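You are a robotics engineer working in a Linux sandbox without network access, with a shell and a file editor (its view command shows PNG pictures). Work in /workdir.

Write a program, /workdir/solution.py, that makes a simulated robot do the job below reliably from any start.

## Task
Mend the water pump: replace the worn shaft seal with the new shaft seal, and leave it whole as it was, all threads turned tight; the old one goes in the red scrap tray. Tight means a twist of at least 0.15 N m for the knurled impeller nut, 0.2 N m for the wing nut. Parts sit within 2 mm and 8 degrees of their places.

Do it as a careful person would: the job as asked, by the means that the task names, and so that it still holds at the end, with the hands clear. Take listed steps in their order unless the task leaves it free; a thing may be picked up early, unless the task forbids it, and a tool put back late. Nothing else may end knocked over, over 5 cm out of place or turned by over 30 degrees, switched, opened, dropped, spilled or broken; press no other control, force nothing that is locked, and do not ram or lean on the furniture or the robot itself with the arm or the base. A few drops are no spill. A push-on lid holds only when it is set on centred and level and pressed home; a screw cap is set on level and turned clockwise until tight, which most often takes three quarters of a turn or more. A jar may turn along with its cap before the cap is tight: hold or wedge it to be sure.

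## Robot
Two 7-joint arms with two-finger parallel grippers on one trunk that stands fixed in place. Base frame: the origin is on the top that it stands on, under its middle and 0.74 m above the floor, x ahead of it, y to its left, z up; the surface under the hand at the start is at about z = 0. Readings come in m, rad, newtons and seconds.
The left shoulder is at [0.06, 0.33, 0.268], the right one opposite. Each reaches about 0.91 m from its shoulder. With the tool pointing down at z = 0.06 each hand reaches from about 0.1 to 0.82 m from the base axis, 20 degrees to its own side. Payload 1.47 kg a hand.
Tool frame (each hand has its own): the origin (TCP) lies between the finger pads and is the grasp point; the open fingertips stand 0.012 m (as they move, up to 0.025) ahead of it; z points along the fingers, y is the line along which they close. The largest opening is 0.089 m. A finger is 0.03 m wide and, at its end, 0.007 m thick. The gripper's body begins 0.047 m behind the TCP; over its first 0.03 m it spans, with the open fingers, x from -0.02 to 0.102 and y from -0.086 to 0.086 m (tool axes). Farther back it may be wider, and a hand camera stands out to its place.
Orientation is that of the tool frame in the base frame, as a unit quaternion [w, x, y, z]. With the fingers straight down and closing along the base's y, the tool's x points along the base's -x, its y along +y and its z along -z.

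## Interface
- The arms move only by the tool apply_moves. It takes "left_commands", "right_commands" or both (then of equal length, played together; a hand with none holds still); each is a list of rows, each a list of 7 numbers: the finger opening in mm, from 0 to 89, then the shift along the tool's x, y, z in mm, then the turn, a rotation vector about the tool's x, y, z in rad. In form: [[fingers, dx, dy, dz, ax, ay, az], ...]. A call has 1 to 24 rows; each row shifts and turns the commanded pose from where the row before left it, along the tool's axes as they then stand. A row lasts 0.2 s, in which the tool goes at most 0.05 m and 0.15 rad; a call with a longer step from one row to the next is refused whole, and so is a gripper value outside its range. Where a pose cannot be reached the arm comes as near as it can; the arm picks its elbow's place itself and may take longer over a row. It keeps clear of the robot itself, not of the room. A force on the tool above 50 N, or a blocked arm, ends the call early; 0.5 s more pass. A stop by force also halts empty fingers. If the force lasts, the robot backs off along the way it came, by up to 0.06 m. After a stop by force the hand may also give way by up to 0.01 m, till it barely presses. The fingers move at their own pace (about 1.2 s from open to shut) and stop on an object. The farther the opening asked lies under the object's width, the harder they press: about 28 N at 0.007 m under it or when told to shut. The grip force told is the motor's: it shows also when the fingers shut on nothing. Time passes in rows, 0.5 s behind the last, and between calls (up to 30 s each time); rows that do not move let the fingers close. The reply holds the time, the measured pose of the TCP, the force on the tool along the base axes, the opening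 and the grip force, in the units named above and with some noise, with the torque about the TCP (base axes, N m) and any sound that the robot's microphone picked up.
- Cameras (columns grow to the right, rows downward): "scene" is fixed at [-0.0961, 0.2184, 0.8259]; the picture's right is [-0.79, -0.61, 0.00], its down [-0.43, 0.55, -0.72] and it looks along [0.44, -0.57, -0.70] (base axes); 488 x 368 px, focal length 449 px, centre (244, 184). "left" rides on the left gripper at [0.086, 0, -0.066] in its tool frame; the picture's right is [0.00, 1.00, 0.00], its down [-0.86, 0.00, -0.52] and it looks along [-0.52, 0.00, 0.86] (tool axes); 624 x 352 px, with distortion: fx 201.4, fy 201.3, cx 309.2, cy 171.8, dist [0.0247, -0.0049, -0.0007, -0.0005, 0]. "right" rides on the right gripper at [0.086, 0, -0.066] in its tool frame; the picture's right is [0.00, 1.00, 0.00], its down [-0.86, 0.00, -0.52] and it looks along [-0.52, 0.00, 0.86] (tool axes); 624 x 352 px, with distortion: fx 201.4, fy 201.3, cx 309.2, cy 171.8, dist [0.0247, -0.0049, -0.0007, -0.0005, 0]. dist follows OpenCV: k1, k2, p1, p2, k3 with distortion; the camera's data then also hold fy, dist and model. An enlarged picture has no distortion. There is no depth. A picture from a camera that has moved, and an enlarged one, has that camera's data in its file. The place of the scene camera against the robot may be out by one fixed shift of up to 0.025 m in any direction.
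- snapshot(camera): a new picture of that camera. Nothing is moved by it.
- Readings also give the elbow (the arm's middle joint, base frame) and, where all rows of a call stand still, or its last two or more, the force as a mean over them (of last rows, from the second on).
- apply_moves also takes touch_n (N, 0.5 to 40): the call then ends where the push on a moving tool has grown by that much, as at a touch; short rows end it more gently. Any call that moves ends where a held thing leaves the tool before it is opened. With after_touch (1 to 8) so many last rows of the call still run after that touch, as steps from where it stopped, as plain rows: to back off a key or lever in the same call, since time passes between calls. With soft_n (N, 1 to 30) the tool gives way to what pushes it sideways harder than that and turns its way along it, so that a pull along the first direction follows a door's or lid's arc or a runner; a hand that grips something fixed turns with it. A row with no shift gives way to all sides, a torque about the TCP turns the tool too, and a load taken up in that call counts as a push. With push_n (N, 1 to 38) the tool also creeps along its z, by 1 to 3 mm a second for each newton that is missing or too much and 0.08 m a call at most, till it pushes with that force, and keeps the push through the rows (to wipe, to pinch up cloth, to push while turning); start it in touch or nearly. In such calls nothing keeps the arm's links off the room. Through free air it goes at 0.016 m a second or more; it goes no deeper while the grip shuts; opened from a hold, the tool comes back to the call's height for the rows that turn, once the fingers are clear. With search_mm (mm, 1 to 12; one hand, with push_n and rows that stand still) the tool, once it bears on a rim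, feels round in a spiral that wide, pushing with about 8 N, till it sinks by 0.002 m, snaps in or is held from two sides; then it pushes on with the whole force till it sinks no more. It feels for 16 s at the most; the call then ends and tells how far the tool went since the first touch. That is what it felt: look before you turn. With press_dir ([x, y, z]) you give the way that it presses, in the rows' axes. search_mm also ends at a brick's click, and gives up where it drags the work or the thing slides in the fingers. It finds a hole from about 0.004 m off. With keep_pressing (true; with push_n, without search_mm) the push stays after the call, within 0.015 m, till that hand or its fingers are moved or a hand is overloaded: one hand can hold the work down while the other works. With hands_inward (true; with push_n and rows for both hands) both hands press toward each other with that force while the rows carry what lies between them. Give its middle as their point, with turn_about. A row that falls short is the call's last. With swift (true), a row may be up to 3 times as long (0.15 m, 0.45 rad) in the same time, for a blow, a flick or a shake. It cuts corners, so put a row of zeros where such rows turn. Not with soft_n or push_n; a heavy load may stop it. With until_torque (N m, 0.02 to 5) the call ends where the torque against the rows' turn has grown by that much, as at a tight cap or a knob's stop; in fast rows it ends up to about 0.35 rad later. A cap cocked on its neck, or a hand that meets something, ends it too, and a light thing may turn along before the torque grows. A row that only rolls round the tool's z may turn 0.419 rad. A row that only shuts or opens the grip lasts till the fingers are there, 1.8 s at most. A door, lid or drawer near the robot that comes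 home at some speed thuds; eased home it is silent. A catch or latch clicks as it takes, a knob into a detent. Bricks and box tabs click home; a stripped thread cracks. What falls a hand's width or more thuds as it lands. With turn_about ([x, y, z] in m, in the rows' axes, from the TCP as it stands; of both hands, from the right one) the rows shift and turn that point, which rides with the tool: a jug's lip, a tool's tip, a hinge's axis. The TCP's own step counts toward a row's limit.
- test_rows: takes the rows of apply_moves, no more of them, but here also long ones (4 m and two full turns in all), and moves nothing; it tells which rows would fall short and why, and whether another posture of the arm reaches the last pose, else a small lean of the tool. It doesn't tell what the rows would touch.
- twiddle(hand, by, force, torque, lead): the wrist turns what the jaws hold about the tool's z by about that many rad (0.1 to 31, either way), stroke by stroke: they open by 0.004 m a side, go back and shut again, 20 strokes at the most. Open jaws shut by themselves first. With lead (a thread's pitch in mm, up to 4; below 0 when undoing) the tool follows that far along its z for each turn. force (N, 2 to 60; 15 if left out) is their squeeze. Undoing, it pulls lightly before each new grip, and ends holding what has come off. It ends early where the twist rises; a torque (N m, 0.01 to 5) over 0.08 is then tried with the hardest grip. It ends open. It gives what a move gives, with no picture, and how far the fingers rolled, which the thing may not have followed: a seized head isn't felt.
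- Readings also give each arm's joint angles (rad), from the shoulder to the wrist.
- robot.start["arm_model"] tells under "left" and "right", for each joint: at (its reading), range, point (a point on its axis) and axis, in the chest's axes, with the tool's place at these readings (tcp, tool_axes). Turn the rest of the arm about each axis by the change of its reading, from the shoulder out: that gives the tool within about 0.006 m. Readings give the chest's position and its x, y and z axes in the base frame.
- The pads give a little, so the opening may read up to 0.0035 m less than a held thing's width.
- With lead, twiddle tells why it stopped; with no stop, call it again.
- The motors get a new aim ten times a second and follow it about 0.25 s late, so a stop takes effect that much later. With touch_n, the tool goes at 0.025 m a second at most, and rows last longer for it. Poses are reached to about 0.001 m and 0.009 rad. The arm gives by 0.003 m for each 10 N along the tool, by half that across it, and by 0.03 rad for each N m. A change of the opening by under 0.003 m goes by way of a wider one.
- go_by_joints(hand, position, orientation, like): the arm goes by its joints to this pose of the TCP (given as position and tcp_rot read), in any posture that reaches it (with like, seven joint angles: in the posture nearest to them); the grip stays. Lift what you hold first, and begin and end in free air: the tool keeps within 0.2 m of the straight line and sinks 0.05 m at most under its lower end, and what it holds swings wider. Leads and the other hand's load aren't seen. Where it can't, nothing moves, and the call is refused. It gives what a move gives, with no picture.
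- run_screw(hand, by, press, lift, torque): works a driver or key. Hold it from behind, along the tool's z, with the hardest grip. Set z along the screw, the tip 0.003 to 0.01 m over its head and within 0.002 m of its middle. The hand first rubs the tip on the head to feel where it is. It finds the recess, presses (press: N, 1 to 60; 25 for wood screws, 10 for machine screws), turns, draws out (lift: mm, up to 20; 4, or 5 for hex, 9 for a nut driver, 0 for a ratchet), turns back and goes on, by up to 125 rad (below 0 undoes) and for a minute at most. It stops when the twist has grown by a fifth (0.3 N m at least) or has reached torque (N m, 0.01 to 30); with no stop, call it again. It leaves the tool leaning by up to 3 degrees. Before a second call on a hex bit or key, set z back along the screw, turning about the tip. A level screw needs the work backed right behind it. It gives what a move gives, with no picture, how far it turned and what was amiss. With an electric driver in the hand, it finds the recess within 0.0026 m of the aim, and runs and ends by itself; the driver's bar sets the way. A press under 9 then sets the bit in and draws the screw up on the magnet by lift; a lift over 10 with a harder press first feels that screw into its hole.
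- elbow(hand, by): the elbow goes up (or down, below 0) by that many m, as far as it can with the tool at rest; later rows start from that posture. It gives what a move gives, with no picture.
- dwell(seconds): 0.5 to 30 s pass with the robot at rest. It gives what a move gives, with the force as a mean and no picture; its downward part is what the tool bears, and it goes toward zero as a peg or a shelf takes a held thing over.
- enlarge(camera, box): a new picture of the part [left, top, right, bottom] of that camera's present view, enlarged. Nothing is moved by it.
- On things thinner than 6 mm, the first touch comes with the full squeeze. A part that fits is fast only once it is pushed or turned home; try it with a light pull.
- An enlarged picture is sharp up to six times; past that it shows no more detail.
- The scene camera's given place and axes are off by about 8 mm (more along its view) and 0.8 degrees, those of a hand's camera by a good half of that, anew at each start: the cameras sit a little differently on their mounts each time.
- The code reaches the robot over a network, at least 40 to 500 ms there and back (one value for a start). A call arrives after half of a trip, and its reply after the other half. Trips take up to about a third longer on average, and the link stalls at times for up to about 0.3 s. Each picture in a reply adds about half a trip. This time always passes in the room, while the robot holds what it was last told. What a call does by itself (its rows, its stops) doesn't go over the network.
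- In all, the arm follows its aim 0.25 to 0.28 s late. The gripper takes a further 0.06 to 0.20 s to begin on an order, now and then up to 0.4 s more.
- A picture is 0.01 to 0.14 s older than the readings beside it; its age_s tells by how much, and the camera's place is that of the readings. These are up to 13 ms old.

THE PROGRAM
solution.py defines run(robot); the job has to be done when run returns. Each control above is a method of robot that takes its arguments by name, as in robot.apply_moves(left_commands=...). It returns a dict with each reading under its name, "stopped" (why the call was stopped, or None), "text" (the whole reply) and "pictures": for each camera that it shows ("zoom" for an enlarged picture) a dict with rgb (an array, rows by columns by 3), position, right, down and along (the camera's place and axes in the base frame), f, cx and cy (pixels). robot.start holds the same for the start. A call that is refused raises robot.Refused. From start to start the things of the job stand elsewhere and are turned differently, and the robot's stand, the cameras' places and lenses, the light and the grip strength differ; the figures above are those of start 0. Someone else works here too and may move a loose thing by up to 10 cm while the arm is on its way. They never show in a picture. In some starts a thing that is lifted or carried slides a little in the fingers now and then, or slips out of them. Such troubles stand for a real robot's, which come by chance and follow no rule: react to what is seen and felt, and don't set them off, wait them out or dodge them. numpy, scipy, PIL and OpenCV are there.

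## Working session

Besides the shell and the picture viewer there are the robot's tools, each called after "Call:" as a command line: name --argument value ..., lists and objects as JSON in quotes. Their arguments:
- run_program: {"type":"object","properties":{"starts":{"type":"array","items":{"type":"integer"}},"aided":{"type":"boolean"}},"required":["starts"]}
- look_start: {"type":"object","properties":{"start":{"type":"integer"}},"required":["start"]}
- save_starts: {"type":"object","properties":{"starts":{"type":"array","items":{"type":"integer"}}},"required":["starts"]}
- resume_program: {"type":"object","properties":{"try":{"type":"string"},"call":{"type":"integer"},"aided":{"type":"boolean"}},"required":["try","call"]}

Start 0 reads:
t: 0.0
left_position: [0.3915, -0.0053, 0.3914]
left_tcp_rot: [0.0, 0.0, 1.0, 0.0]
left_force: [0.0, 0.5, 0.3]
left_torque: [0.01, 0.01, -0.02]
left_finger_gap: 0.0888
left_grasp_force: 0.1
left_joint angles: [0.677, 0.002, 0.113, 1.569, 0.0, 1.571, -2.351]
left_elbow: [0.0974, 0.2922, 0.5583]
right_position: [0.4035, -0.4407, 0.4132]
right_tcp_rot: [0.0, 0.0, 1.0, 0.0]
right_force: [-0.3, 0.5, 0.6]
right_torque: [-0.02, 0.03, -0.01]
right_finger_gap: 0.0889
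right_grasp_force: 0.1
right_joint angles: [-1.183, -0.469, 0.618, 1.85, 0.267, 1.679, 2.553]
right_elbow: [0.0515, -0.2314, 0.5495]
chest position: [-0.0001, 0.0, 0.2681]
chest axes: [[1.0, 0.0, 0.0], [0.0, 1.0, 0.0], [0.0, 0.0, 1.0]]
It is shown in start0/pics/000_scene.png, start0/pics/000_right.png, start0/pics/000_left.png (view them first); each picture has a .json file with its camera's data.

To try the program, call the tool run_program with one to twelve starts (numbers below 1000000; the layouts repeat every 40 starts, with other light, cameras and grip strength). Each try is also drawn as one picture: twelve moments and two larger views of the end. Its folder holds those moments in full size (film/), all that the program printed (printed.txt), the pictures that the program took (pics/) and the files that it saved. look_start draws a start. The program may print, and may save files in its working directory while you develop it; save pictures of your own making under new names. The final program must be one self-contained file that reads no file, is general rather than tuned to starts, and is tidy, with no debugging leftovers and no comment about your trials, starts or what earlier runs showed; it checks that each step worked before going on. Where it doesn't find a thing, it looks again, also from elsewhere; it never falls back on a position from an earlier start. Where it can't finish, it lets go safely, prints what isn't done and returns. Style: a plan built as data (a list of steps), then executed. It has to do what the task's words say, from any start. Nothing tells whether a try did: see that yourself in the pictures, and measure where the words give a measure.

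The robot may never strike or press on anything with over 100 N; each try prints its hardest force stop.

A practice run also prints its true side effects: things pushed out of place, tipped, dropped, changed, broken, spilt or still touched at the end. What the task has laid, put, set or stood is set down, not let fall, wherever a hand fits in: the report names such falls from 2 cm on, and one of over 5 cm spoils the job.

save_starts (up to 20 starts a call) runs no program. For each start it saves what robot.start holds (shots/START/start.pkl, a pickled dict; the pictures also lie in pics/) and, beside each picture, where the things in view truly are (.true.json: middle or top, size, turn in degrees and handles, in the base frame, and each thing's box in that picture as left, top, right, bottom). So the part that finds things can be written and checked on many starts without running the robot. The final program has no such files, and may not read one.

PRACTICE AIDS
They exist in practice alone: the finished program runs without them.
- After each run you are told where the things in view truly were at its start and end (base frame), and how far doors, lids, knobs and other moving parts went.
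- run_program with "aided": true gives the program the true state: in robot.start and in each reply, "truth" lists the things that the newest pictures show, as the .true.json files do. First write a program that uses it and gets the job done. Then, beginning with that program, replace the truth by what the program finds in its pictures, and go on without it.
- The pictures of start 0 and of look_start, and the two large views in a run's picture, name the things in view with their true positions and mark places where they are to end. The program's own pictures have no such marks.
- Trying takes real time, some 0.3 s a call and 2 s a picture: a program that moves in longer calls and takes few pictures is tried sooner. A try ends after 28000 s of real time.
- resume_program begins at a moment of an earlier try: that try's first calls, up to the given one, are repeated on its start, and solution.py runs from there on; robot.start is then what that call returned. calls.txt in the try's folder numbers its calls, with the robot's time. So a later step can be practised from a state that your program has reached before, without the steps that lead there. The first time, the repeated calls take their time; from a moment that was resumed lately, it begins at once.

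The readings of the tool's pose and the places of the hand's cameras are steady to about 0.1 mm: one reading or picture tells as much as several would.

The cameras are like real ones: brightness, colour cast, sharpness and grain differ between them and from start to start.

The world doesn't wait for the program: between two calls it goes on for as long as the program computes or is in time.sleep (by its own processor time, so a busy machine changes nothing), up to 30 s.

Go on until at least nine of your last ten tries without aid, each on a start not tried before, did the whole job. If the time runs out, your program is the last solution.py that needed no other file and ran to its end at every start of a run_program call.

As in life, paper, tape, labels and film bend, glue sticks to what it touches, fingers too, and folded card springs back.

```bash
cd /workdir; ls -laR . | head -50; for f in start0/pics/*.json; do echo $f; cat $f; echo; done; nproc; free -g; python3 -V
```

```text
.:
total 16
drwxr-xr-x  4 agent agent 4096 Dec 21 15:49 .
drwxr-xr-x 22 root  root  4096 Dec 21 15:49 ..
drwxr-xr-x  2 agent agent 4096 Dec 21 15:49 pics
drwxr-xr-x  3 agent agent 4096 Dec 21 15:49 start0

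./pics:
total 8
drwxr-xr-x 2 agent agent 4096 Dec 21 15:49 .
drwxr-xr-x 4 agent agent 4096 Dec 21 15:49 ..

./start0:
total 12
drwxr-xr-x 3 agent agent 4096 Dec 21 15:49 .
drwxr-xr-x 4 agent agent 4096 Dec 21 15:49 ..
drwxr-xr-x 2 agent agent 4096 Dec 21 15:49 pics

./start0/pics:
total 900
drwxr-xr-x 2 agent agent   4096 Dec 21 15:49 .
drwxr-xr-x 3 agent agent   4096 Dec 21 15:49 ..
-rw-r--r-- 1 agent agent    270 Jan  1  1970 000_left.json
-rw-r--r-- 1 agent agent 292752 Jan  1  1970 000_left.png
-rw-r--r-- 1 agent agent    276 Jan  1  1970 000_right.json
-rw-r--r-- 1 agent agent 313488 Jan  1  1970 000_right.png
-rw-r--r-- 1 agent agent    198 Jan  1  1970 000_scene.json
-rw-r--r-- 1 agent agent 290222 Jan  1  1970 000_scene.png
start0/pics/000_left.json
{"position": [0.3051, -0.0052, 0.4582], "right": [0.0006, 1.0, 0.0003], "down": [0.856, -0.0006, 0.517], "along": [0.517, -0.0, -0.856], "f": 201.4, "cx": 309.2, "cy": 171.8, "fy": 201.3, "dist": [0.0247, -0.0049, -0.0007, -0.0005, 0], "model": "radial", "age_s": 0.025}
start0/pics/000_right.json
{"position": [0.3178, -0.4415, 0.479], "right": [0.0005, 1.0, 0.0002], "down": [0.8559, -0.0005, 0.5172], "along": [0.5172, -0.0001, -0.8559], "f": 201.4, "cx": 309.2, "cy": 171.8, "fy": 201.3, "dist": [0.0247, -0.0049, -0.0007, -0.0005, 0], "model": "radial", "age_s": 0.037}
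start0/pics/000_scene.json
{"position": [-0.0961, 0.2184, 0.8259], "right": [-0.79, -0.6132, 0.0], "down": [-0.4267, 0.5497, -0.7182], "along": [0.4404, -0.5673, -0.6959], "f": 449.0, "cx": 244.0, "cy": 184.0, "age_s": 0.084}
2
               total        used        free      shared  buff/cache   available
Mem:               3           0           3           0           0           3
Swap:              0           0           0
Python 3.13.15
```

View /workdir/start0/pics/000_scene.png

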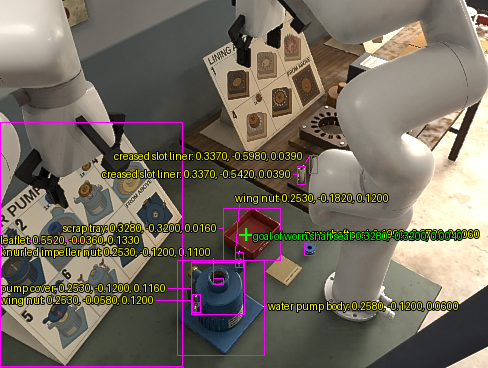

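View /workdir/start0/pics/000_right.png

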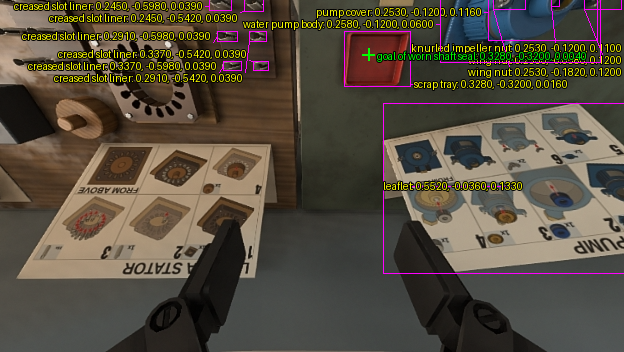

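View /workdir/start0/pics/000_left.png

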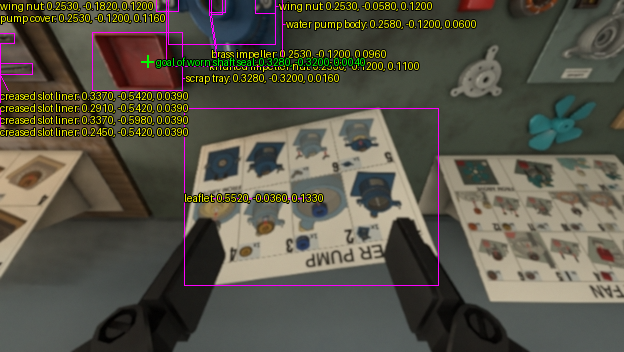

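Call:
save_starts --starts '[0,1,2,3,4,5,6,7,8,9,10,11,12,13,14,15,16,17,18,19]'

```text
shots/0: start.pkl, pics/000_scene.true.json, pics/000_right.true.json, pics/000_left.true.json
shots/1: start.pkl, pics/000_scene.true.json, pics/000_right.true.json, pics/000_left.true.json
shots/2: start.pkl, pics/000_scene.true.json, pics/000_right.true.json, pics/000_left.true.json
shots/3: start.pkl, pics/000_scene.true.json, pics/000_right.true.json, pics/000_left.true.json
shots/4: start.pkl, pics/000_scene.true.json, pics/000_right.true.json, pics/000_left.true.json
shots/5: start.pkl, pics/000_scene.true.json, pics/000_right.true.json, pics/000_left.true.json
shots/6: start.pkl, pics/000_scene.true.json, pics/000_right.true.json, pics/000_left.true.json
shots/7: start.pkl, pics/000_scene.true.json, pics/000_right.true.json, pics/000_left.true.json
shots/8: start.pkl, pics/000_scene.true.json, pics/000_right.true.json, pics/000_left.true.json
shots/9: start.pkl, pics/000_scene.true.json, pics/000_right.true.json, pics/000_left.true.json
shots/10: start.pkl, pics/000_scene.true.json, pics/000_right.true.json, pics/000_left.true.json
shots/11: start.pkl, pics/000_scene.true.json, pics/000_right.true.json, pics/000_left.true.json
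shots/12: start.pkl, pics/000_scene.true.json, pics/000_right.true.json, pics/000_left.true.json
shots/13: start.pkl, pics/000_scene.true.json, pics/000_right.true.json, pics/000_left.true.json
shots/14: start.pkl, pics/000_scene.true.json, pics/000_right.true.json, pics/000_left.true.json
shots/15: start.pkl, pics/000_scene.true.json, pics/000_right.true.json, pics/000_left.true.json
shots/16: start.pkl, pics/000_scene.true.json, pics/000_right.true.json, pics/000_left.true.json
shots/17: start.pkl, pics/000_scene.true.json, pics/000_right.true.json, pics/000_left.true.json
shots/18: start.pkl, pics/000_scene.true.json, pics/000_right.true.json, pics/000_left.true.json
shots/19: start.pkl, pics/000_scene.true.json, pics/000_right.true.json, pics/000_left.true.json
```

Call:
look_start --start 1

```text
t: 0.0
left_position: [0.4618, 0.0294, 0.3509]
left_tcp_rot: [0.0, 0.0, 1.0, 0.0]
left_force: [-1.3, -0.8, 0.2]
left_torque: [-0.02, 0.0, 0.02]
left_finger_gap: 0.0891
left_grasp_force: 0.1
left_joint angles: [0.463, 0.087, 0.192, 1.587, -0.017, 1.47, -2.487]
left_elbow: [0.1251, 0.2879, 0.5557]
right_position: [0.3602, -0.2908, 0.3179]
right_tcp_rot: [0.001, 0.0, 1.0, -0.001]
right_force: [0.6, 0.6, 0.7]
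right_torque: [0.01, 0.01, -0.03]
right_finger_gap: 0.0886
right_grasp_force: 0.0
right_joint angles: [1.22, -0.901, -0.693, 2.286, -0.529, 1.618, -2.424]
right_elbow: [0.0226, -0.5347, 0.484]
chest position: [0.0001, 0.0, 0.2679]
chest axes: [[1.0, 0.0004, 0.0], [-0.0004, 1.0, 0.0], [0.0, 0.0, 1.0]]
pictures: runs/002_start1/pics/000_scene.png, runs/002_start1/pics/000_right.png, runs/002_start1/pics/000_left.png
```

Call:
save_starts --starts '[20,21,22,23,24,25,26,27,28,29,30,31,32,33,34,35,36,37,38,39]'

```text
shots/20: start.pkl, pics/000_scene.true.json, pics/000_right.true.json, pics/000_left.true.json
shots/21: start.pkl, pics/000_scene.true.json, pics/000_right.true.json, pics/000_left.true.json
shots/22: start.pkl, pics/000_scene.true.json, pics/000_right.true.json, pics/000_left.true.json
shots/23: start.pkl, pics/000_scene.true.json, pics/000_right.true.json, pics/000_left.true.json
shots/24: start.pkl, pics/000_scene.true.json, pics/000_right.true.json, pics/000_left.true.json
shots/25: start.pkl, pics/000_scene.true.json, pics/000_right.true.json, pics/000_left.true.json
shots/26: start.pkl, pics/000_scene.true.json, pics/000_right.true.json, pics/000_left.true.json
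shots/27: start.pkl, pics/000_scene.true.json, pics/000_right.true.json, pics/000_left.true.json
shots/28: start.pkl, pics/000_scene.true.json, pics/000_right.true.json, pics/000_left.true.json
shots/29: start.pkl, pics/000_scene.true.json, pics/000_right.true.json, pics/000_left.true.json
shots/30: start.pkl, pics/000_scene.true.json, pics/000_right.true.json, pics/000_left.true.json
shots/31: start.pkl, pics/000_scene.true.json, pics/000_right.true.json, pics/000_left.true.json
shots/32: start.pkl, pics/000_scene.true.json, pics/000_right.true.json, pics/000_left.true.json
shots/33: start.pkl, pics/000_scene.true.json, pics/000_right.true.json, pics/000_left.true.json
shots/34: start.pkl, pics/000_scene.true.json, pics/000_right.true.json, pics/000_left.true.json
shots/35: start.pkl, pics/000_scene.true.json, pics/000_right.true.json, pics/000_left.true.json
shots/36: start.pkl, pics/000_scene.true.json, pics/000_right.true.json, pics/000_left.true.json
shots/37: start.pkl, pics/000_scene.true.json, pics/000_right.true.json, pics/000_left.true.json
shots/38: start.pkl, pics/000_scene.true.json, pics/000_right.true.json, pics/000_left.true.json
shots/39: start.pkl, pics/000_scene.true.json, pics/000_right.true.json, pics/000_left.true.json
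```

```bash
cd /workdir; ls -R shots/0 runs; cat shots/0/pics/000_scene.true.json; echo; cat shots/0/pics/000_right.true.json; echo; python3 -c "
import pickle
d=pickle.load(open('shots/0/start.pkl','rb'))
for k,v in d.items():
    if k=='pictures':
        for c,p in v.items(): print(c,{a:(b if a!='rgb' else b.shape) for a,b in p.items()})
    else: print(k,':',v)
"; python3 -c "
import cv2,scipy,numpy,PIL;print(cv2.__version__,scipy.__version__,numpy.__version__,PIL.__version__)"; pip list 2>/dev/null
```

```text
runs:
002_start1

runs/002_start1:
pics

runs/002_start1/pics:
000_left.json
000_left.png
000_right.json
000_right.png
000_scene.json
000_scene.png

shots/0:
pics
start.pkl

shots/0/pics:
000_left.json
000_left.png
000_left.true.json
000_right.json
000_right.png
000_right.true.json
000_scene.json
000_scene.png
000_scene.true.json
{"time_s": 0.0, "things": [{"name": "new shaft seal", "centre": [0.199, -0.372, 0.006], "size": [0.025, 0.025, 0.012], "yaw": 88.0, "tilt": 0, "foot_top_z": [0.0, 0.012], "box": [304, 243, 315, 255]}, {"name": "brass impeller", "centre": [0.253, -0.12, 0.096], "size": [0.066, 0.066, 0.016], "yaw": -90.0, "tilt": 0, "foot_top_z": [0.088, 0.104]}, {"name": "pump cover", "centre": [0.253, -0.12, 0.116], "size": [0.143, 0.09, 0.04], "yaw": -90.0, "tilt": 0, "foot_top_z": [0.096, 0.136], "box": [191, 262, 244, 314]}, {"name": "knurled impeller nut", "centre": [0.253, -0.12, 0.11], "size": [0.022, 0.022, 0.012], "yaw": -90.0, "tilt": 0, "foot_top_z": [0.104, 0.116], "box": [213, 278, 223, 284]}, {"name": "wing nut", "centre": [0.253, -0.058, 0.12], "size": [0.027, 0.024, 0.02], "yaw": -90.0, "tilt": 0, "foot_top_z": [0.11, 0.13], "box": [192, 294, 200, 312]}, {"name": "wing nut", "centre": [0.253, -0.182, 0.12], "size": [0.027, 0.024, 0.02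], "yaw": -90.0, "tilt": 0, "foot_top_z": [0.11, 0.13], "box": [235, 252, 243, 267]}, {"name": "red scrap tray", "top": [0.328, -0.32, 0.004], "size": [0.1, 0.08], "yaw": -90.0}, {"name": "leaflet", "centre": [0.552, -0.036, 0.133], "size": [0.42, 0.193, 0.265], "yaw": -78.0, "tilt": 0, "foot_top_z": [0.0, 0.265], "box": [0, 122, 182, 366]}, {"name": "water pump body", "centre": [0.258, -0.12, 0.06], "size": [0.143, 0.139, 0.119], "yaw": -90.0, "tilt": 0, "foot_top_z": [0.0, 0.119], "box": [177, 260, 264, 355]}, {"name": "creased slot liner", "centre": [0.337, -0.542, 0.039], "size": [0.02, 0.014, 0.05], "yaw": -90.0, "tilt": 0, "foot_top_z": [0.014, 0.064], "box": [297, 166, 305, 184]}, {"name": "creased slot liner", "centre": [0.291, -0.542, 0.039], "size": [0.02, 0.014, 0.05], "yaw": -90.0, "tilt": 0, "foot_top_z": [0.014, 0.064]}, {"name": "creased slot liner", "centre": [0.337, -0.598, 0.039], "size": [0.02, 0.014, 0.05], "yaw": -90.0, "tilt": 0, "foot_top_z": [0.014, 0.064], "box": [309, 155, 317, 173]}, {"name": "creased slot liner", "centre": [0.245, -0.542, 0.039], "size": [0.02, 0.014, 0.05], "yaw": -90.0, "tilt": 0, "foot_top_z": [0.014, 0.064]}, {"name": "creased slot liner", "centre": [0.291, -0.598, 0.039], "size": [0.02, 0.014, 0.05], "yaw": -90.0, "tilt": 0, "foot_top_z": [0.014, 0.064]}, {"name": "scrap tray", "centre": [0.328, -0.32, 0.016], "size": [0.11, 0.09, 0.032], "yaw": -90.0, "tilt": 0, "foot_top_z": [0.0, 0.032], "box": [223, 208, 280, 260]}, {"name": "creased slot liner", "centre": [0.245, -0.598, 0.039], "size": [0.02, 0.014, 0.05], "yaw": -90.0, "tilt": 0, "foot_top_z": [0.014, 0.064]}]}
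{"time_s": 0.0, "things": [{"name": "new shaft seal", "centre": [0.199, -0.372, 0.006], "size": [0.025, 0.025, 0.012], "yaw": 88.0, "tilt": 0, "foot_top_z": [0.0, 0.012]}, {"name": "brass impeller", "centre": [0.253, -0.12, 0.096], "size": [0.066, 0.066, 0.016], "yaw": -90.0, "tilt": 0, "foot_top_z": [0.088, 0.104]}, {"name": "pump cover", "centre": [0.253, -0.12, 0.116], "size": [0.143, 0.09, 0.04], "yaw": -90.0, "tilt": 0, "foot_top_z": [0.096, 0.136], "box": [488, -13, 597, 40]}, {"name": "knurled impeller nut", "centre": [0.253, -0.12, 0.11], "size": [0.022, 0.022, 0.012], "yaw": -90.0, "tilt": 0, "foot_top_z": [0.104, 0.116], "box": [551, -10, 559, 6]}, {"name": "wing nut", "centre": [0.253, -0.058, 0.12], "size": [0.027, 0.024, 0.02], "yaw": -90.0, "tilt": 0, "foot_top_z": [0.11, 0.13], "box": [584, -13, 621, 9]}, {"name": "wing nut", "centre": [0.253, -0.182, 0.12], "size": [0.027, 0.024, 0.02], "yaw": -90.0, "tilt": 0, "foot_top_z": [0.11, 0.13], "box": [493, -12, 525, 9]}, {"name": "red scrap tray", "top": [0.328, -0.32, 0.004], "size": [0.1, 0.08], "yaw": -90.0}, {"name": "leaflet", "centre": [0.552, -0.036, 0.133], "size": [0.42, 0.193, 0.265], "yaw": -78.0, "tilt": 0, "foot_top_z": [0.0, 0.265], "box": [383, 103, 637, 273]}, {"name": "water pump body", "centre": [0.258, -0.12, 0.06], "size": [0.143, 0.139, 0.119], "yaw": -90.0, "tilt": 0, "foot_top_z": [0.0, 0.119], "box": [440, -13, 600, 62]}, {"name": "creased slot liner", "centre": [0.337, -0.542, 0.039], "size": [0.02, 0.014, 0.05], "yaw": -90.0, "tilt": 0, "foot_top_z": [0.014, 0.064], "box": [253, 61, 268, 70]}, {"name": "creased slot liner", "centre": [0.291, -0.542, 0.039], "size": [0.02, 0.014, 0.05], "yaw": -90.0, "tilt": 0, "foot_top_z": [0.014, 0.064], "box": [249, 31, 266, 41]}, {"name": "creased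 slot liner", "centre": [0.337, -0.598, 0.039], "size": [0.02, 0.014, 0.05], "yaw": -90.0, "tilt": 0, "foot_top_z": [0.014, 0.064], "box": [223, 61, 241, 70]}, {"name": "creased slot liner", "centre": [0.245, -0.542, 0.039], "size": [0.02, 0.014, 0.05], "yaw": -90.0, "tilt": 0, "foot_top_z": [0.014, 0.064], "box": [244, -6, 263, 11]}, {"name": "creased slot liner", "centre": [0.291, -0.598, 0.039], "size": [0.02, 0.014, 0.05], "yaw": -90.0, "tilt": 0, "foot_top_z": [0.014, 0.064], "box": [217, 31, 237, 41]}, {"name": "scrap tray", "centre": [0.328, -0.32, 0.016], "size": [0.11, 0.09, 0.032], "yaw": -90.0, "tilt": 0, "foot_top_z": [0.0, 0.032], "box": [344, 31, 410, 86]}, {"name": "creased slot liner", "centre": [0.245, -0.598, 0.039], "size": [0.02, 0.014, 0.05], "yaw": -90.0, "tilt": 0, "foot_top_z": [0.014, 0.064], "box": [209, -6, 231, 10]}]}
stopped : None
text : t: 0.0
left_position: [0.3915, -0.0053, 0.3914]
left_tcp_rot: [0.0, 0.0, 1.0, 0.0]
left_force: [0.0, 0.5, 0.3]
left_torque: [0.01, 0.01, -0.02]
left_finger_gap: 0.0888
left_grasp_force: 0.1
left_joint angles: [0.677, 0.002, 0.113, 1.569, 0.0, 1.571, -2.351]
left_elbow: [0.0974, 0.2922, 0.5583]
right_position: [0.4035, -0.4407, 0.4132]
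right_tcp_rot: [0.0, 0.0, 1.0, 0.0]
right_force: [-0.3, 0.5, 0.6]
right_torque: [-0.02, 0.03, -0.01]
right_finger_gap: 0.0889
right_grasp_force: 0.1
right_joint angles: [-1.183, -0.469, 0.618, 1.85, 0.267, 1.679, 2.553]
right_elbow: [0.0515, -0.2314, 0.5495]
chest position: [-0.0001, 0.0, 0.2681]
chest axes: [[1.0, 0.0, 0.0], [0.0, 1.0, 0.0], [0.0, 0.0, 1.0]]
t : 0.0
left_position : [0.3915, -0.0053, 0.3914]
left_tcp_rot : [0.0, 0.0, 1.0, 0.0]
left_force : [0.0, 0.5, 0.3]
left_torque : [0.01, 0.01, -0.02]
left_finger_gap : 0.0888
left_grasp_force : 0.1
left_joint angles : [0.677, 0.002, 0.113, 1.569, 0.0, 1.571, -2.351]
left_elbow : [0.0974, 0.2922, 0.5583]
right_position : [0.4035, -0.4407, 0.4132]
right_tcp_rot : [0.0, 0.0, 1.0, 0.0]
right_force : [-0.3, 0.5, 0.6]
right_torque : [-0.02, 0.03, -0.01]
right_finger_gap : 0.0889
right_grasp_force : 0.1
right_joint angles : [-1.183, -0.469, 0.618, 1.85, 0.267, 1.679, 2.553]
right_elbow : [0.0515, -0.2314, 0.5495]
chest position : [-0.0001, 0.0, 0.2681]
chest axes : [[1.0, 0.0, 0.0], [0.0, 1.0, 0.0], [0.0, 0.0, 1.0]]
scene {'position': array([-0.0961,  0.2184,  0.8259]), 'right': array([-0.79  , -0.6132,  0.    ]), 'down': array([-0.4267,  0.5497, -0.7182]), 'along': array([ 0.4404, -0.5673, -0.6959]), 'f': 449.0, 'cx': 244.0, 'cy': 184.0, 'age_s': 0.084, 'rgb': (368, 488, 3)}
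right {'position': array([ 0.3178, -0.4415,  0.479 ]), 'right': array([5.e-04, 1.e+00, 2.e-04]), 'down': array([ 8.559e-01, -5.000e-04,  5.172e-01]), 'along': array([ 5.172e-01, -1.000e-04, -8.559e-01]), 'f': 201.4, 'cx': 309.2, 'cy': 171.8, 'fy': 201.3, 'dist': array([ 0.0247, -0.0049, -0.0007, -0.0005,  0.    ]), 'model': 'radial', 'age_s': 0.037, 'rgb': (352, 624, 3)}
left {'position': array([ 0.3051, -0.0052,  0.4582]), 'right': array([6.e-04, 1.e+00, 3.e-04]), 'down': array([ 8.56e-01, -6.00e-04,  5.17e-01]), 'along': array([ 0.517, -0.   , -0.856]), 'f': 201.4, 'cx': 309.2, 'cy': 171.8, 'fy': 201.3, 'dist': array([ 0.0247, -0.0049, -0.0007, -0.0005,  0.    ]), 'model': 'radial', 'age_s': 0.025, 'rgb': (352, 624, 3)}
arm_model : {'left': {'at': [0.67719, 0.00209, 0.11432, 1.5694, -0.00035, 1.57027, -2.35009], 'range': [[-3.05433, 3.05433], [-2.02458, 2.05949], [-3.05433, 3.05433], [-0.05236, 3.15905], [-3.05433, 3.05433], [-1.65806, 3.10669], [-3.05433, 3.05433]], 'point': [[0.06, 0.33, 0.0], [0.06, 0.33, 0.0], [0.0605, 0.3296, 0.293], [0.0974, 0.2923, 0.2929], [0.3382, 0.0486, 0.3702], [0.3382, 0.0486, 0.3702], [0.3916, -0.0054, 0.2732]], 'axis': [[0.0, 0.0, -1.0], [0.6265, 0.7794, 0.0], [-0.0016, 0.0013, -1.0], [0.7113, 0.7029, -0.0002], [-0.7029, 0.7113, 0.0006], [0.7113, 0.7029, 0.0001], [0.0, 0.0, 1.0]], 'slides': [False, False, False, False, False, False, False], 'tcp': [0.3916, -0.0054, 0.1234], 'tool_axes': [[-1.0, -0.0001, 0.0], [-0.0001, 1.0, 0.0], [0.0, 0.0, -1.0]]}, 'right': {'at': [-1.18246, -0.46897, 0.6182, 1.8504, 0.26669, 1.67866, 2.55377], 'range': [[-3.05433, 3.05433], [-2.02458, 2.05949], [-3.05433, 3.05433], [-0.05236, 3.15905], [-3.05433, 3.05433], [-1.65806, 3.10669], [-3.05433, 3.05433]], 'point': [[0.06, -0.33, 0.0], [0.06, -0.33, 0.0], [0.0099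, -0.2074, 0.2614], [0.0525, -0.2312, 0.2807], [0.3404, -0.3986, 0.392], [0.3404, -0.3986, 0.392], [0.4037, -0.4407, 0.295]], 'axis': [[0.0, 0.0, 1.0], [0.9256, 0.3786, 0.0], [-0.1711, 0.4183, 0.892], [0.5586, 0.787, -0.2619], [0.8273, -0.5513, 0.1079], [0.5545, 0.8322, 0.0001], [0.0003, 0.0, -1.0]], 'slides': [False, False, False, False, False, False, False], 'tcp': [0.4038, -0.4407, 0.1452], 'tool_axes': [[-1.0, 0.0, -0.0003], [0.0, 1.0, 0.0], [0.0003, 0.0, -1.0]]}}
4.12.0 1.16.1 2.3.5 12.3.0
```

```bash
cd /workdir; cat > summ.py <<'E'
import json,pickle,numpy as np,cv2
for s in range(40):
    th={}
    for c in ['scene','left','right']:
        for t in json.load(open(f'shots/{s}/pics/000_{c}.true.json'))['things']:
            k=(t['name'],tuple(t.get('centre',t.get('top'))))
            th[k]=t
    d=pickle.load(open(f'shots/{s}/start.pkl','rb'))
    print('---',s,'L',d['left_position'],'R',d['right_position'],'chest',d['chest position'],np.round(d['pictures']['scene']['position'],2))
    for k,t in sorted(th.items()):
        if any(w in k[0] for w in ['seal','pump','wing','tray','impeller','leaflet']) and k[0]!='red scrap tray':
            print('   ',t['name'],t.get('centre'),t['size'],t['yaw'],t.get('foot_top_z'))
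print()
ims=[cv2.imread(f'shots/{s}/pics/000_scene.png') for s in range(40)]
print(set(i.shape for i in ims))
for k in range(4):
    sub=[cv2.resize(i,(488,368)) for i in ims[k*12:k*12+12]]
    while len(sub)<12: sub.append(np.zeros_like(sub[0]))
    cv2.imwrite(f'/tmp/scene{k}.png',np.vstack([np.hstack(sub[r*4:r*4+4]) for r in range(3)]))
E
python3 summ.py | head -150
```

```text
--- 0 L [0.3915, -0.0053, 0.3914] R [0.4035, -0.4407, 0.4132] chest [-0.0001, 0.0, 0.2681] [-0.1   0.22  0.83]
    brass impeller [0.253, -0.12, 0.096] [0.066, 0.066, 0.016] -90.0 [0.088, 0.104]
    knurled impeller nut [0.253, -0.12, 0.11] [0.022, 0.022, 0.012] -90.0 [0.104, 0.116]
    leaflet [0.552, -0.036, 0.133] [0.42, 0.193, 0.265] -78.0 [0.0, 0.265]
    new shaft seal [0.199, -0.372, 0.006] [0.025, 0.025, 0.012] 88.0 [0.0, 0.012]
    pump cover [0.253, -0.12, 0.116] [0.143, 0.09, 0.04] -90.0 [0.096, 0.136]
    scrap tray [0.328, -0.32, 0.016] [0.11, 0.09, 0.032] -90.0 [0.0, 0.032]
    water pump body [0.258, -0.12, 0.06] [0.143, 0.139, 0.119] -90.0 [0.0, 0.119]
    wing nut [0.253, -0.182, 0.12] [0.027, 0.024, 0.02] -90.0 [0.11, 0.13]
    wing nut [0.253, -0.058, 0.12] [0.027, 0.024, 0.02] -90.0 [0.11, 0.13]
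--- 1 L [0.4618, 0.0294, 0.3509] R [0.3602, -0.2908, 0.3179] chest [0.0001, 0.0, 0.2679] [0.11 0.63 0.34]
    leaflet [0.449, -0.033, 0.133] [0.42, 0.193, 0.265] -95.0 [0.0, 0.265]
    new shaft seal [0.303, -0.021, 0.006] [0.025, 0.025, 0.012] -75.0 [0.0, 0.012]
    pump cover [0.203, -0.07, 0.116] [0.143, 0.09, 0.04] -90.0 [0.096, 0.136]
    scrap tray [0.253, -0.206, 0.016] [0.11, 0.09, 0.032] -2.0 [0.0, 0.032]
    seal card [0.163, -0.24, 0.002] [0.06, 0.06, 0.003] -90.0 [0.0, 0.003]
    water pump body [0.208, -0.07, 0.06] [0.143, 0.139, 0.119] -90.0 [0.0, 0.119]
    wing nut [0.203, -0.132, 0.12] [0.027, 0.024, 0.02] -90.0 [0.11, 0.13]
    wing nut [0.203, -0.008, 0.12] [0.027, 0.024, 0.02] -90.0 [0.11, 0.13]
--- 2 L [0.3912, -0.0169, 0.4021] R [0.4221, -0.4907, 0.3308] chest [0.0002, -0.0, 0.268] [-0.12  0.21  0.81]
    brass impeller [0.253, -0.12, 0.096] [0.066, 0.066, 0.016] -90.0 [0.088, 0.104]
    knurled impeller nut [0.253, -0.12, 0.11] [0.022, 0.022, 0.012] -90.0 [0.104, 0.116]
    leaflet [0.558, -0.09, 0.133] [0.42, 0.193, 0.265] -89.0 [0.0, 0.265]
    new shaft seal [0.332, -0.202, 0.006] [0.025, 0.025, 0.012] 84.0 [0.0, 0.012]
    pump cover [0.253, -0.12, 0.116] [0.143, 0.09, 0.04] -90.0 [0.096, 0.136]
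    scrap tray [0.252, -0.375, 0.016] [0.11, 0.09, 0.032] -173.0 [0.0, 0.032]
    water pump body [0.258, -0.12, 0.06] [0.143, 0.139, 0.119] -90.0 [0.0, 0.119]
    wing nut [0.253, -0.182, 0.12] [0.027, 0.024, 0.02] -90.0 [0.11, 0.13]
    wing nut [0.253, -0.058, 0.12] [0.027, 0.024, 0.02] -90.0 [0.11, 0.13]
--- 3 L [0.3162, -0.0507, 0.3779] R [0.3541, -0.5012, 0.3294] chest [-0.0001, -0.0001, 0.268] [0.27 0.66 0.46]
    brass impeller [0.203, -0.07, 0.096] [0.066, 0.066, 0.016] -90.0 [0.088, 0.104]
    knurled impeller nut [0.203, -0.07, 0.11] [0.022, 0.022, 0.012] -90.0 [0.104, 0.116]
    leaflet [0.506, -0.012, 0.133] [0.42, 0.193, 0.265] -110.0 [0.0, 0.265]
    new shaft seal [0.263, -0.172, 0.006] [0.025, 0.025, 0.012] -42.0 [0.0, 0.012]
    pump cover [0.203, -0.07, 0.116] [0.143, 0.09, 0.04] -90.0 [0.096, 0.136]
    water pump body [0.208, -0.07, 0.06] [0.143, 0.139, 0.119] -90.0 [0.0, 0.119]
    wing nut [0.203, -0.132, 0.12] [0.027, 0.024, 0.02] -90.0 [0.11, 0.13]
    wing nut [0.203, -0.008, 0.12] [0.027, 0.024, 0.02] -90.0 [0.11, 0.13]
--- 4 L [0.4976, -0.0082, 0.3255] R [0.4151, -0.4367, 0.3828] chest [0.0002, 0.0, 0.268] [0.   0.27 0.83]
    knurled impeller nut [0.203, -0.07, 0.11] [0.022, 0.022, 0.012] -90.0 [0.104, 0.116]
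    leaflet [0.51, -0.16, 0.133] [0.42, 0.193, 0.265] -97.0 [0.0, 0.265]
    leaflet [0.562, -0.705, 0.133] [0.42, 0.193, 0.265] -90.0 [0.0, 0.265]
    new shaft seal [0.205, -0.165, 0.006] [0.025, 0.025, 0.012] 145.0 [0.0, 0.012]
    pump cover [0.203, -0.07, 0.116] [0.143, 0.09, 0.04] -90.0 [0.096, 0.136]
    scrap tray [0.265, -0.259, 0.016] [0.11, 0.09, 0.032] -103.0 [0.0, 0.032]
    water pump body [0.208, -0.07, 0.06] [0.143, 0.139, 0.119] -90.0 [0.0, 0.119]
    wing nut [0.203, -0.132, 0.12] [0.027, 0.024, 0.02] -90.0 [0.11, 0.13]
    wing nut [0.203, -0.008, 0.12] [0.027, 0.024, 0.02] -90.0 [0.11, 0.13]
--- 5 L [0.3876, 0.0553, 0.291] R [0.3722, -0.2748, 0.3664] chest [-0.0, -0.0, 0.2678] [-0.27  0.37  0.65]
    leaflet [0.522, -0.123, 0.133] [0.42, 0.193, 0.265] -87.0 [0.0, 0.265]
    new shaft seal [0.138, 0.021, 0.006] [0.025, 0.025, 0.012] -100.0 [0.0, 0.012]
    pump cover [0.203, -0.07, 0.116] [0.143, 0.09, 0.04] -90.0 [0.096, 0.136]
    scrap tray [0.265, -0.224, 0.016] [0.11, 0.09, 0.032] -39.0 [0.0, 0.032]
    seal card [0.163, -0.24, 0.002] [0.06, 0.06, 0.003] -90.0 [0.0, 0.003]
    water pump body [0.208, -0.07, 0.06] [0.143, 0.139, 0.119] -90.0 [0.0, 0.119]
    wing nut [0.203, -0.132, 0.12] [0.027, 0.024, 0.02] -90.0 [0.11, 0.13]
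    wing nut [0.203, -0.008, 0.12] [0.027, 0.024, 0.02] -90.0 [0.11, 0.13]
--- 6 L [0.3904, -0.0278, 0.4166] R [0.3681, -0.383, 0.328] chest [-0.0002, 0.0001, 0.268] [-0.34 -0.98  1.01]
    brass impeller [0.253, -0.32, 0.096] [0.066, 0.066, 0.016] -90.0 [0.088, 0.104]
    knurled impeller nut [0.253, -0.32, 0.11] [0.022, 0.022, 0.012] -90.0 [0.104, 0.116]
    leaflet [0.561, -0.236, 0.133] [0.42, 0.193, 0.265] -101.0 [0.0, 0.265]
    new shaft seal [0.159, -0.563, 0.006] [0.025, 0.025, 0.012] -175.0 [0.0, 0.012]
    pump cover [0.253, -0.32, 0.116] [0.143, 0.09, 0.04] -90.0 [0.096, 0.136]
    scrap tray [0.328, -0.52, 0.016] [0.11, 0.09, 0.032] -90.0 [0.0, 0.032]
    seal card [0.213, -0.49, 0.002] [0.06, 0.06, 0.003] -90.0 [0.0, 0.003]
    water pump body [0.258, -0.32, 0.06] [0.143, 0.139, 0.119] -90.0 [0.0, 0.119]
    wing nut [0.253, -0.382, 0.12] [0.027, 0.024, 0.02] -90.0 [0.11, 0.13]
    wing nut [0.253, -0.258, 0.12] [0.027, 0.024, 0.02] -90.0 [0.11, 0.13]
--- 7 L [0.4622, 0.0184, 0.359] R [0.3641, -0.3884, 0.3481] chest [0.0, 0.0001, 0.268] [-0.06  0.28  0.81]
    knurled impeller nut [0.203, -0.07, 0.11] [0.022, 0.022, 0.012] -90.0 [0.104, 0.116]
    leaflet [0.513, -0.034, 0.133] [0.42, 0.193, 0.265] -79.0 [0.0, 0.265]
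    new shaft seal [0.159, 0.035, 0.006] [0.025, 0.025, 0.012] -1.0 [0.0, 0.012]
    pump cover [0.203, -0.07, 0.116] [0.143, 0.09, 0.04] -90.0 [0.096, 0.136]
    scrap tray [0.278, -0.27, 0.016] [0.11, 0.09, 0.032] -90.0 [0.0, 0.032]
    seal card [0.163, -0.24, 0.002] [0.06, 0.06, 0.003] -90.0 [0.0, 0.003]
    water pump body [0.208, -0.07, 0.06] [0.143, 0.139, 0.119] -90.0 [0.0, 0.119]
    wing nut [0.203, -0.132, 0.12] [0.027, 0.024, 0.02] -90.0 [0.11, 0.13]
    wing nut [0.203, -0.008, 0.12] [0.027, 0.024, 0.02] -90.0 [0.11, 0.13]
--- 8 L [0.3917, 0.004, 0.3904] R [0.3412, -0.3127, 0.3426] chest [-0.0002, -0.0002, 0.268] [-0.13 -0.46  0.83]
    knurled impeller nut [0.203, -0.07, 0.11] [0.022, 0.022, 0.012] -90.0 [0.104, 0.116]
    leaflet [0.473, -0.004, 0.133] [0.42, 0.193, 0.265] -101.0 [0.0, 0.265]
    new shaft seal [0.293, -0.129, 0.006] [0.025, 0.025, 0.012] -166.0 [0.0, 0.012]
    pump cover [0.203, -0.07, 0.116] [0.143, 0.09, 0.04] -90.0 [0.096, 0.136]
    scrap tray [0.278, -0.27, 0.016] [0.11, 0.09, 0.032] -90.0 [0.0, 0.032]
    seal card [0.163, -0.24, 0.002] [0.06, 0.06, 0.003] -90.0 [0.0, 0.003]
    water pump body [0.208, -0.07, 0.06] [0.143, 0.139, 0.119] -90.0 [0.0, 0.119]
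    wing nut [0.203, -0.132, 0.12] [0.027, 0.024, 0.02] -90.0 [0.11, 0.13]
    wing nut [0.203, -0.008, 0.12] [0.027, 0.024, 0.02] -90.0 [0.11, 0.13]
--- 9 L [0.3911, -0.0197, 0.3942] R [0.3618, -0.3928, 0.3228] chest [-0.0001, -0.0001, 0.268] [-0.01  0.05  0.98]
    knurled impeller nut [0.203, -0.07, 0.11] [0.022, 0.022, 0.012] -90.0 [0.104, 0.116]
    leaflet [0.471, 0.007, 0.133] [0.42, 0.193, 0.265] -92.0 [0.0, 0.265]
    new shaft seal [0.189, -0.308, 0.006] [0.025, 0.025, 0.012] -97.0 [0.0, 0.012]
    pump cover [0.203, -0.07, 0.116] [0.143, 0.09, 0.04] -90.0 [0.096, 0.136]
    scrap tray [0.278, -0.27, 0.016] [0.11, 0.09, 0.032] -90.0 [0.0, 0.032]
    seal card [0.163, -0.24, 0.002] [0.06, 0.06, 0.003] -90.0 [0.0, 0.003]
    water pump body [0.208, -0.07, 0.06] [0.143, 0.139, 0.119] -90.0 [0.0, 0.119]
    wing nut [0.203, -0.132, 0.12] [0.027, 0.024, 0.02] -90.0 [0.11, 0.13]
    wing nut [0.203, -0.008, 0.12] [0.027, 0.024, 0.02] -90.0 [0.11, 0.13]
--- 10 L [0.319, -0.0298, 0.402] R [0.3472, -0.5112, 0.377] chest [-0.0001, 0.0001, 0.2679] [0.1  0.6  0.53]
    brass impeller [0.253, -0.12, 0.096] [0.066, 0.066, 0.016] -90.0 [0.088, 0.104]
    knurled impeller nut [0.253, -0.12, 0.11] [0.022, 0.022, 0.012] -90.0 [0.104, 0.116]
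    new shaft seal [0.334, -0.222, 0.006] [0.025, 0.025, 0.012] -2.0 [0.0, 0.012]
    pump cover [0.253, -0.12, 0.116] [0.143, 0.09, 0.04] -90.0 [0.096, 0.136]
    water pump body [0.258, -0.12, 0.06] [0.143, 0.139, 0.119] -90.0 [0.0, 0.119]
    wing nut [0.253, -0.182, 0.12] [0.027, 0.024, 0.02] -90.0 [0.11, 0.13]
    wing nut [0.253, -0.058, 0.12] [0.027, 0.024, 0.02] -90.0 [0.11, 0.13]
--- 11 L [0.3869, -0.0607, 0.3215] R [0.3161, -0.4534, 0.4101] chest [0.0001, 0.0, 0.2681] [-0.26  0.22  0.68]
    knurled impeller nut [0.203, -0.07, 0.11] [0.022, 0.022, 0.012] -90.0 [0.104, 0.116]
    leaflet [0.516, -0.15, 0.133] [0.42, 0.193, 0.265] -79.0 [0.0, 0.265]
    new shaft seal [0.122, -0.127, 0.006] [0.025, 0.025, 0.012] -159.0 [0.0, 0.012]
    pump cover [0.203, -0.07, 0.116] [0.143, 0.09, 0.04] -90.0 [0.096, 0.136]
    scrap tray [0.247, -0.231, 0.016] [0.11, 0.09, 0.032] -90.0 [0.0, 0.032]
    water pump body [0.208, -0.07, 0.06] [0.143, 0.139, 0.119] -90.0 [0.0, 0.119]
    wing nut [0.203, -0.132, 0.12] [0.027, 0.024, 0.02] -90.0 [0.11, 0.13]
    wing nut [0.203, -0.008, 0.12] [0.027, 0.024, 0.02] -90.0 [0.11, 0.13]
--- 12 L [0.3874, -0.0573, 0.3345] R [0.3595, -0.3819, 0.3772] chest [0.0, -0.0, 0.268] [ 0.   -0.04  1.02]
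    brass impeller [0.253, -0.12, 0.096] [0.066, 0.066, 0.016] -90.0 [0.088, 0.104]
    knurled impeller nut [0.253, -0.12, 0.11] [0.022, 0.022, 0.012] -90.0 [0.104, 0.116]
    leaflet [0.582, -0.043, 0.133] [0.42, 0.193, 0.265] -96.0 [0.0, 0.265]
    new shaft seal [0.164, -0.19, 0.006] [0.025, 0.025, 0.012] -80.0 [0.0, 0.012]
    pump cover [0.253, -0.12, 0.116] [0.143, 0.09, 0.04] -90.0 [0.096, 0.136]
    scrap tray [0.328, -0.32, 0.016] [0.11, 0.09, 0.032] -90.0 [0.0, 0.032]
    water pump body [0.258, -0.12, 0.06] [0.143, 0.139, 0.119] -90.0 [0.0, 0.119]
    wing nut [0.253, -0.182, 0.12] [0.027, 0.024, 0.02] -90.0 [0.11, 0.13]
    wing nut [0.253, -0.058, 0.12] [0.027, 0.024, 0.02] -90.0 [0.11, 0.13]
--- 13 L [0.3168, -0.0468, 0.4208] R [0.3185, -0.4446, 0.4084] chest [0.0001, -0.0001, 0.2681] [-0.19  0.2   0.72]
    brass impeller [0.253, -0.12, 0.096] [0.066, 0.066, 0.016] -90.0 [0.088, 0.104]
    knurled impeller nut [0.253, -0.12, 0.11] [0.022, 0.022, 0.012] -90.0 [0.104, 0.116]
    new shaft seal [0.158, -0.249, 0.006] [0.025, 0.025, 0.012] 39.0 [0.0, 0.012]
    pump cover [0.253, -0.12, 0.116] [0.143, 0.09, 0.04] -90.0 [0.096, 0.136]
    scrap tray [0.226, -0.382, 0.016] [0.11, 0.09, 0.032] -13.0 [0.0, 0.032]
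    water pump body [0.258, -0.12, 0.06] [0.143, 0.139, 0.119] -90.0 [0.0, 0.119]
    wing nut [0.253, -0.182, 0.12] [0.027, 0.024, 0.02] -90.0 [0.11, 0.13]
    wing nut [0.253, -0.058, 0.12] [0.027, 0.024, 0.02] -90.0 [0.11, 0.13]
--- 14 L [0.3178, -0.0414, 0.3953] R [0.3478, -0.392, 0.376] chest [-0.0001, 0.0, 0.2681] [-0.22  0.21  0.78]
    brass impeller [0.203, -0.07, 0.096] [0.066, 0.066, 0.016] -90.0 [0.088, 0.104]
    knurled impeller nut [0.203, -0.07, 0.11] [0.022, 0.022, 0.012] -90.0 [0.104, 0.116]
    leaflet [0.528, -0.026, 0.133] [0.42, 0.193, 0.265] -82.0 [0.0, 0.265]
    new shaft seal [0.194, -0.181, 0.006] [0.025, 0.025, 0.012] 33.0 [0.0, 0.012]
    pump cover [0.203, -0.07, 0.116] [0.143, 0.09, 0.04] -90.0 [0.096, 0.136]
    scrap tray [0.278, -0.27, 0.016] [0.11, 0.09, 0.032] -90.0 [0.0, 0.032]
    water pump body [0.208, -0.07, 0.06] [0.143, 0.139, 0.119] -90.0 [0.0, 0.119]
    wing nut [0.203, -0.132, 0.12] [0.027, 0.024, 0.02] -90.0 [0.11, 0.13]
    wing nut [0.203, -0.008, 0.12] [0.027, 0.024, 0.02] -90.0 [0.11, 0.13]
--- 15 L [0.3163, -0.0516, 0.3918] R [0.3403, -0.4382, 0.3459] chest [-0.0001, 0.0001, 0.2678] [-0.04 -0.8   0.71]
    brass impeller [0.253, -0.12, 0.096] [0.066, 0.066, 0.016] -90.0 [0.088, 0.104]
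    knurled impeller nut [0.253, -0.12, 0.11] [0.022, 0.022, 0.012] -90.0 [0.104, 0.116]
    new shaft seal [0.17, -0.315, 0.006] [0.025, 0.025, 0.012] 81.0 [0.0, 0.012]
    pump cover [0.253, -0.12, 0.116] [0.143, 0.09, 0.04] -90.0 [0.096, 0.136]
    scrap tray [0.328, -0.32, 0.016] [0.11, 0.09, 0.032] -90.0 [0.0, 0.032]Traceback (most recent call last):
  File "/workdir/summ.py", line 12, in <module>
    print('   ',t['name'],t.get('centre'),t['size'],t['yaw'],t.get('foot_top_z'))
    ~~~~~^^^^^^^^^^^^^^^^^^^^^^^^^^^^^^^^^^^^^^^^^^^^^^^^^^^^^^^^^^^^^^^^^^^^^^^^
BrokenPipeError: [Errno 32] Broken pipe
```

```bash
cd /workdir; cat > summ.py <<'E'
import json,pickle,numpy as np,cv2
for s in range(40):
    th={}
    for c in ['scene','left','right']:
        for t in json.load(open(f'shots/{s}/pics/000_{c}.true.json'))['things']:
            k=(t['name'],tuple(t.get('centre',t.get('top'))))
            th[k]=t
    d=pickle.load(open(f'shots/{s}/start.pkl','rb'))
    o=f'{s:2d} '
    for k,t in sorted(th.items()):
        n={'pump cover':'P','new shaft seal':'S','scrap tray':'T','seal card':'C','leaflet':'L'}.get(k[0])
        if n: o+=f" {n}{t['centre'][:2]}{t['yaw']:.0f}".replace(', ',',')
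    oth=set(k[0] for k in th)-{'pump cover','new shaft seal','scrap tray','seal card','leaflet','red scrap tray','brass impeller','knurled impeller nut','wing nut','water pump body'}
    print(o,oth if oth else '')
ims=[cv2.imread(f'shots/{s}/pics/000_scene.png') for s in range(40)]
print(set(i.shape for i in ims))
for k in range(4):
    sub=[cv2.putText(cv2.resize(i,(488,368)),str(k*12+j),(5,25),0,1,(0,255,255),2) for j,i in enumerate(ims[k*12:k*12+12])]
    while len(sub)<12: sub.append(np.zeros_like(sub[0]))
    cv2.imwrite(f'/tmp/scene{k}.png',np.vstack([np.hstack(sub[r*4:r*4+4]) for r in range(3)]))
E
python3 summ.py
```

```text
 0  L[0.552,-0.036]-78 S[0.199,-0.372]88 P[0.253,-0.12]-90 T[0.328,-0.32]-90 {'creased slot liner'}
 1  L[0.449,-0.033]-95 S[0.303,-0.021]-75 P[0.203,-0.07]-90 T[0.253,-0.206]-2 C[0.163,-0.24]-90 {'liner rack', 'creased slot liner'}
 2  L[0.558,-0.09]-89 S[0.332,-0.202]84 P[0.253,-0.12]-90 T[0.252,-0.375]-173 {'liner rack', 'creased slot liner'}
 3  L[0.506,-0.012]-110 S[0.263,-0.172]-42 P[0.203,-0.07]-90 {'liner rack', 'creased slot liner'}
 4  L[0.51,-0.16]-97 L[0.562,-0.705]-90 S[0.205,-0.165]145 P[0.203,-0.07]-90 T[0.265,-0.259]-103 {'liner rack', 'creased slot liner'}
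 5  L[0.522,-0.123]-87 S[0.138,0.021]-100 P[0.203,-0.07]-90 T[0.265,-0.224]-39 C[0.163,-0.24]-90 {'three-eared end shield', 'creased slot liner'}
 6  L[0.561,-0.236]-101 S[0.159,-0.563]-175 P[0.253,-0.32]-90 T[0.328,-0.52]-90 C[0.213,-0.49]-90 {'three-eared end shield', 'fuse cover'}
 7  L[0.513,-0.034]-79 S[0.159,0.035]-1 P[0.203,-0.07]-90 T[0.278,-0.27]-90 C[0.163,-0.24]-90 {'liner rack', 'creased slot liner'}
 8  L[0.473,-0.004]-101 S[0.293,-0.129]-166 P[0.203,-0.07]-90 T[0.278,-0.27]-90 C[0.163,-0.24]-90 {'creased slot liner'}
 9  L[0.471,0.007]-92 S[0.189,-0.308]-97 P[0.203,-0.07]-90 T[0.278,-0.27]-90 C[0.163,-0.24]-90 {'liner rack', 'large bare stator', 'creased slot liner'}
10  S[0.334,-0.222]-2 P[0.253,-0.12]-90 {'creased slot liner'}
11  L[0.516,-0.15]-79 S[0.122,-0.127]-159 P[0.203,-0.07]-90 T[0.247,-0.231]-90 {'creased slot liner'}
12  L[0.582,-0.043]-96 S[0.164,-0.19]-80 P[0.253,-0.12]-90 T[0.328,-0.32]-90 {'creased slot liner'}
13  S[0.158,-0.249]39 P[0.253,-0.12]-90 T[0.226,-0.382]-13 {'creased slot liner'}
14  L[0.528,-0.026]-82 S[0.194,-0.181]33 P[0.203,-0.07]-90 T[0.278,-0.27]-90 {'creased slot liner'}
15  S[0.17,-0.315]81 P[0.253,-0.12]-90 T[0.328,-0.32]-90 {'creased slot liner'}
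16  L[0.494,-0.078]-75 S[0.274,0.047]148 P[0.203,-0.07]-90 T[0.278,-0.27]-90 C[0.163,-0.24]-90 {'creased slot liner'}
17  L[0.539,-0.248]-86 S[0.186,-0.076]-122 P[0.253,-0.17]-90 {'liner rack', 'creased slot liner'}
18  L[0.514,-0.097]-82 S[0.231,-0.361]3 P[0.253,-0.12]-90 T[0.328,-0.32]-90 {'liner rack', 'large bare stator', 'creased slot liner'}
19  L[0.546,-0.173]-97 S[0.106,-0.167]142 P[0.203,-0.07]-90 {'liner rack', 'creased slot liner'}
20  S[0.146,-0.554]148 P[0.253,-0.32]-90 {'liner rack', 'fuse cover', 'three-eared end shield', 'creased slot liner'}
21  L[0.555,0.018]-86 S[0.288,-0.2]-22 P[0.253,-0.12]-90 T[0.308,-0.285]13 C[0.213,-0.29]-90 {'creased slot liner'}
22  L[0.475,-0.174]-93 S[0.197,-0.231]137 P[0.203,-0.12]-90 T[0.25,-0.326]87 {'liner rack', 'creased slot liner'}
23  L[0.568,-0.097]-77 S[0.214,-0.362]12 P[0.253,-0.12]-90 T[0.32,-0.296]38 {'liner rack', 'creased slot liner'}
24  L[0.517,-0.159]-96 S[0.224,0.05]-116 P[0.203,-0.07]-90 T[0.278,-0.27]-90 C[0.163,-0.24]-90 {'creased slot liner'}
25  L[0.543,-0.045]-80 S[0.343,-0.161]101 P[0.253,-0.12]-90 T[0.3,-0.333]-175 {'creased slot liner'}
26  L[0.545,0.004]-87 S[0.171,-0.175]-107 P[0.203,-0.07]-90 {'creased slot liner'}
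27  L[0.504,-0.007]-104 S[0.231,0.018]-101 P[0.203,-0.07]-90 T[0.27,-0.231]68 C[0.163,-0.24]-90 {'creased slot liner'}
28  L[0.489,0.001]-89 L[0.562,-0.705]-90 S[0.253,-0.161]-126 P[0.203,-0.07]-90 {'creased slot liner'}
29  L[0.533,-0.238]-92 S[0.274,-0.012]156 P[0.253,-0.12]-90 T[0.234,-0.378]-12 {'liner rack', 'creased slot liner'}
30  L[0.472,-0.069]-91 S[0.269,-0.162]-43 P[0.203,-0.07]-90 T[0.278,-0.27]-90 C[0.163,-0.24]-90 {'creased slot liner'}
31  L[0.527,-0.122]-86 S[0.171,-0.472]3 P[0.253,-0.22]-90 T[0.328,-0.42]-90 C[0.213,-0.39]-90 {'fuse cover', 'creased slot liner'}
32  L[0.558,-0.184]-99 S[0.153,-0.2]-61 P[0.253,-0.17]-90 T[0.313,-0.374]29 {'liner rack', 'creased slot liner'}
33  L[0.51,-0.157]-78 S[0.19,0.068]33 P[0.203,-0.07]-90 T[0.252,-0.208]-180 C[0.163,-0.24]-90 {'creased slot liner'}
34  L[0.516,-0.055]-82 S[0.115,-0.236]-117 P[0.203,-0.07]-90 T[0.278,-0.27]-90 {'creased slot liner'}
35  L[0.54,-0.172]-77 L[0.612,-0.755]-90 S[0.194,-0.374]2 P[0.253,-0.12]-90 {'liner rack', 'large bare stator', 'creased slot liner'}
36  L[0.468,0.037]-85 S[0.297,-0.1]-80 P[0.203,-0.07]-90 T[0.259,-0.211]-93 C[0.163,-0.24]-90 {'creased slot liner'}
37  L[0.524,-0.165]-81 S[0.129,0.007]117 P[0.203,-0.07]-90 T[0.278,-0.27]-90 C[0.163,-0.24]-90 {'creased slot liner'}
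38  L[0.484,-0.128]-97 S[0.115,-0.081]-62 P[0.203,-0.12]-90 T[0.278,-0.32]-90 {'creased slot liner'}
39  L[0.455,-0.154]-94 S[0.096,-0.124]-167 P[0.203,-0.07]-90 T[0.257,-0.275]144 C[0.162,-0.24]-90 {'liner rack', 'creased slot liner'}
{(368, 488, 3)}
```

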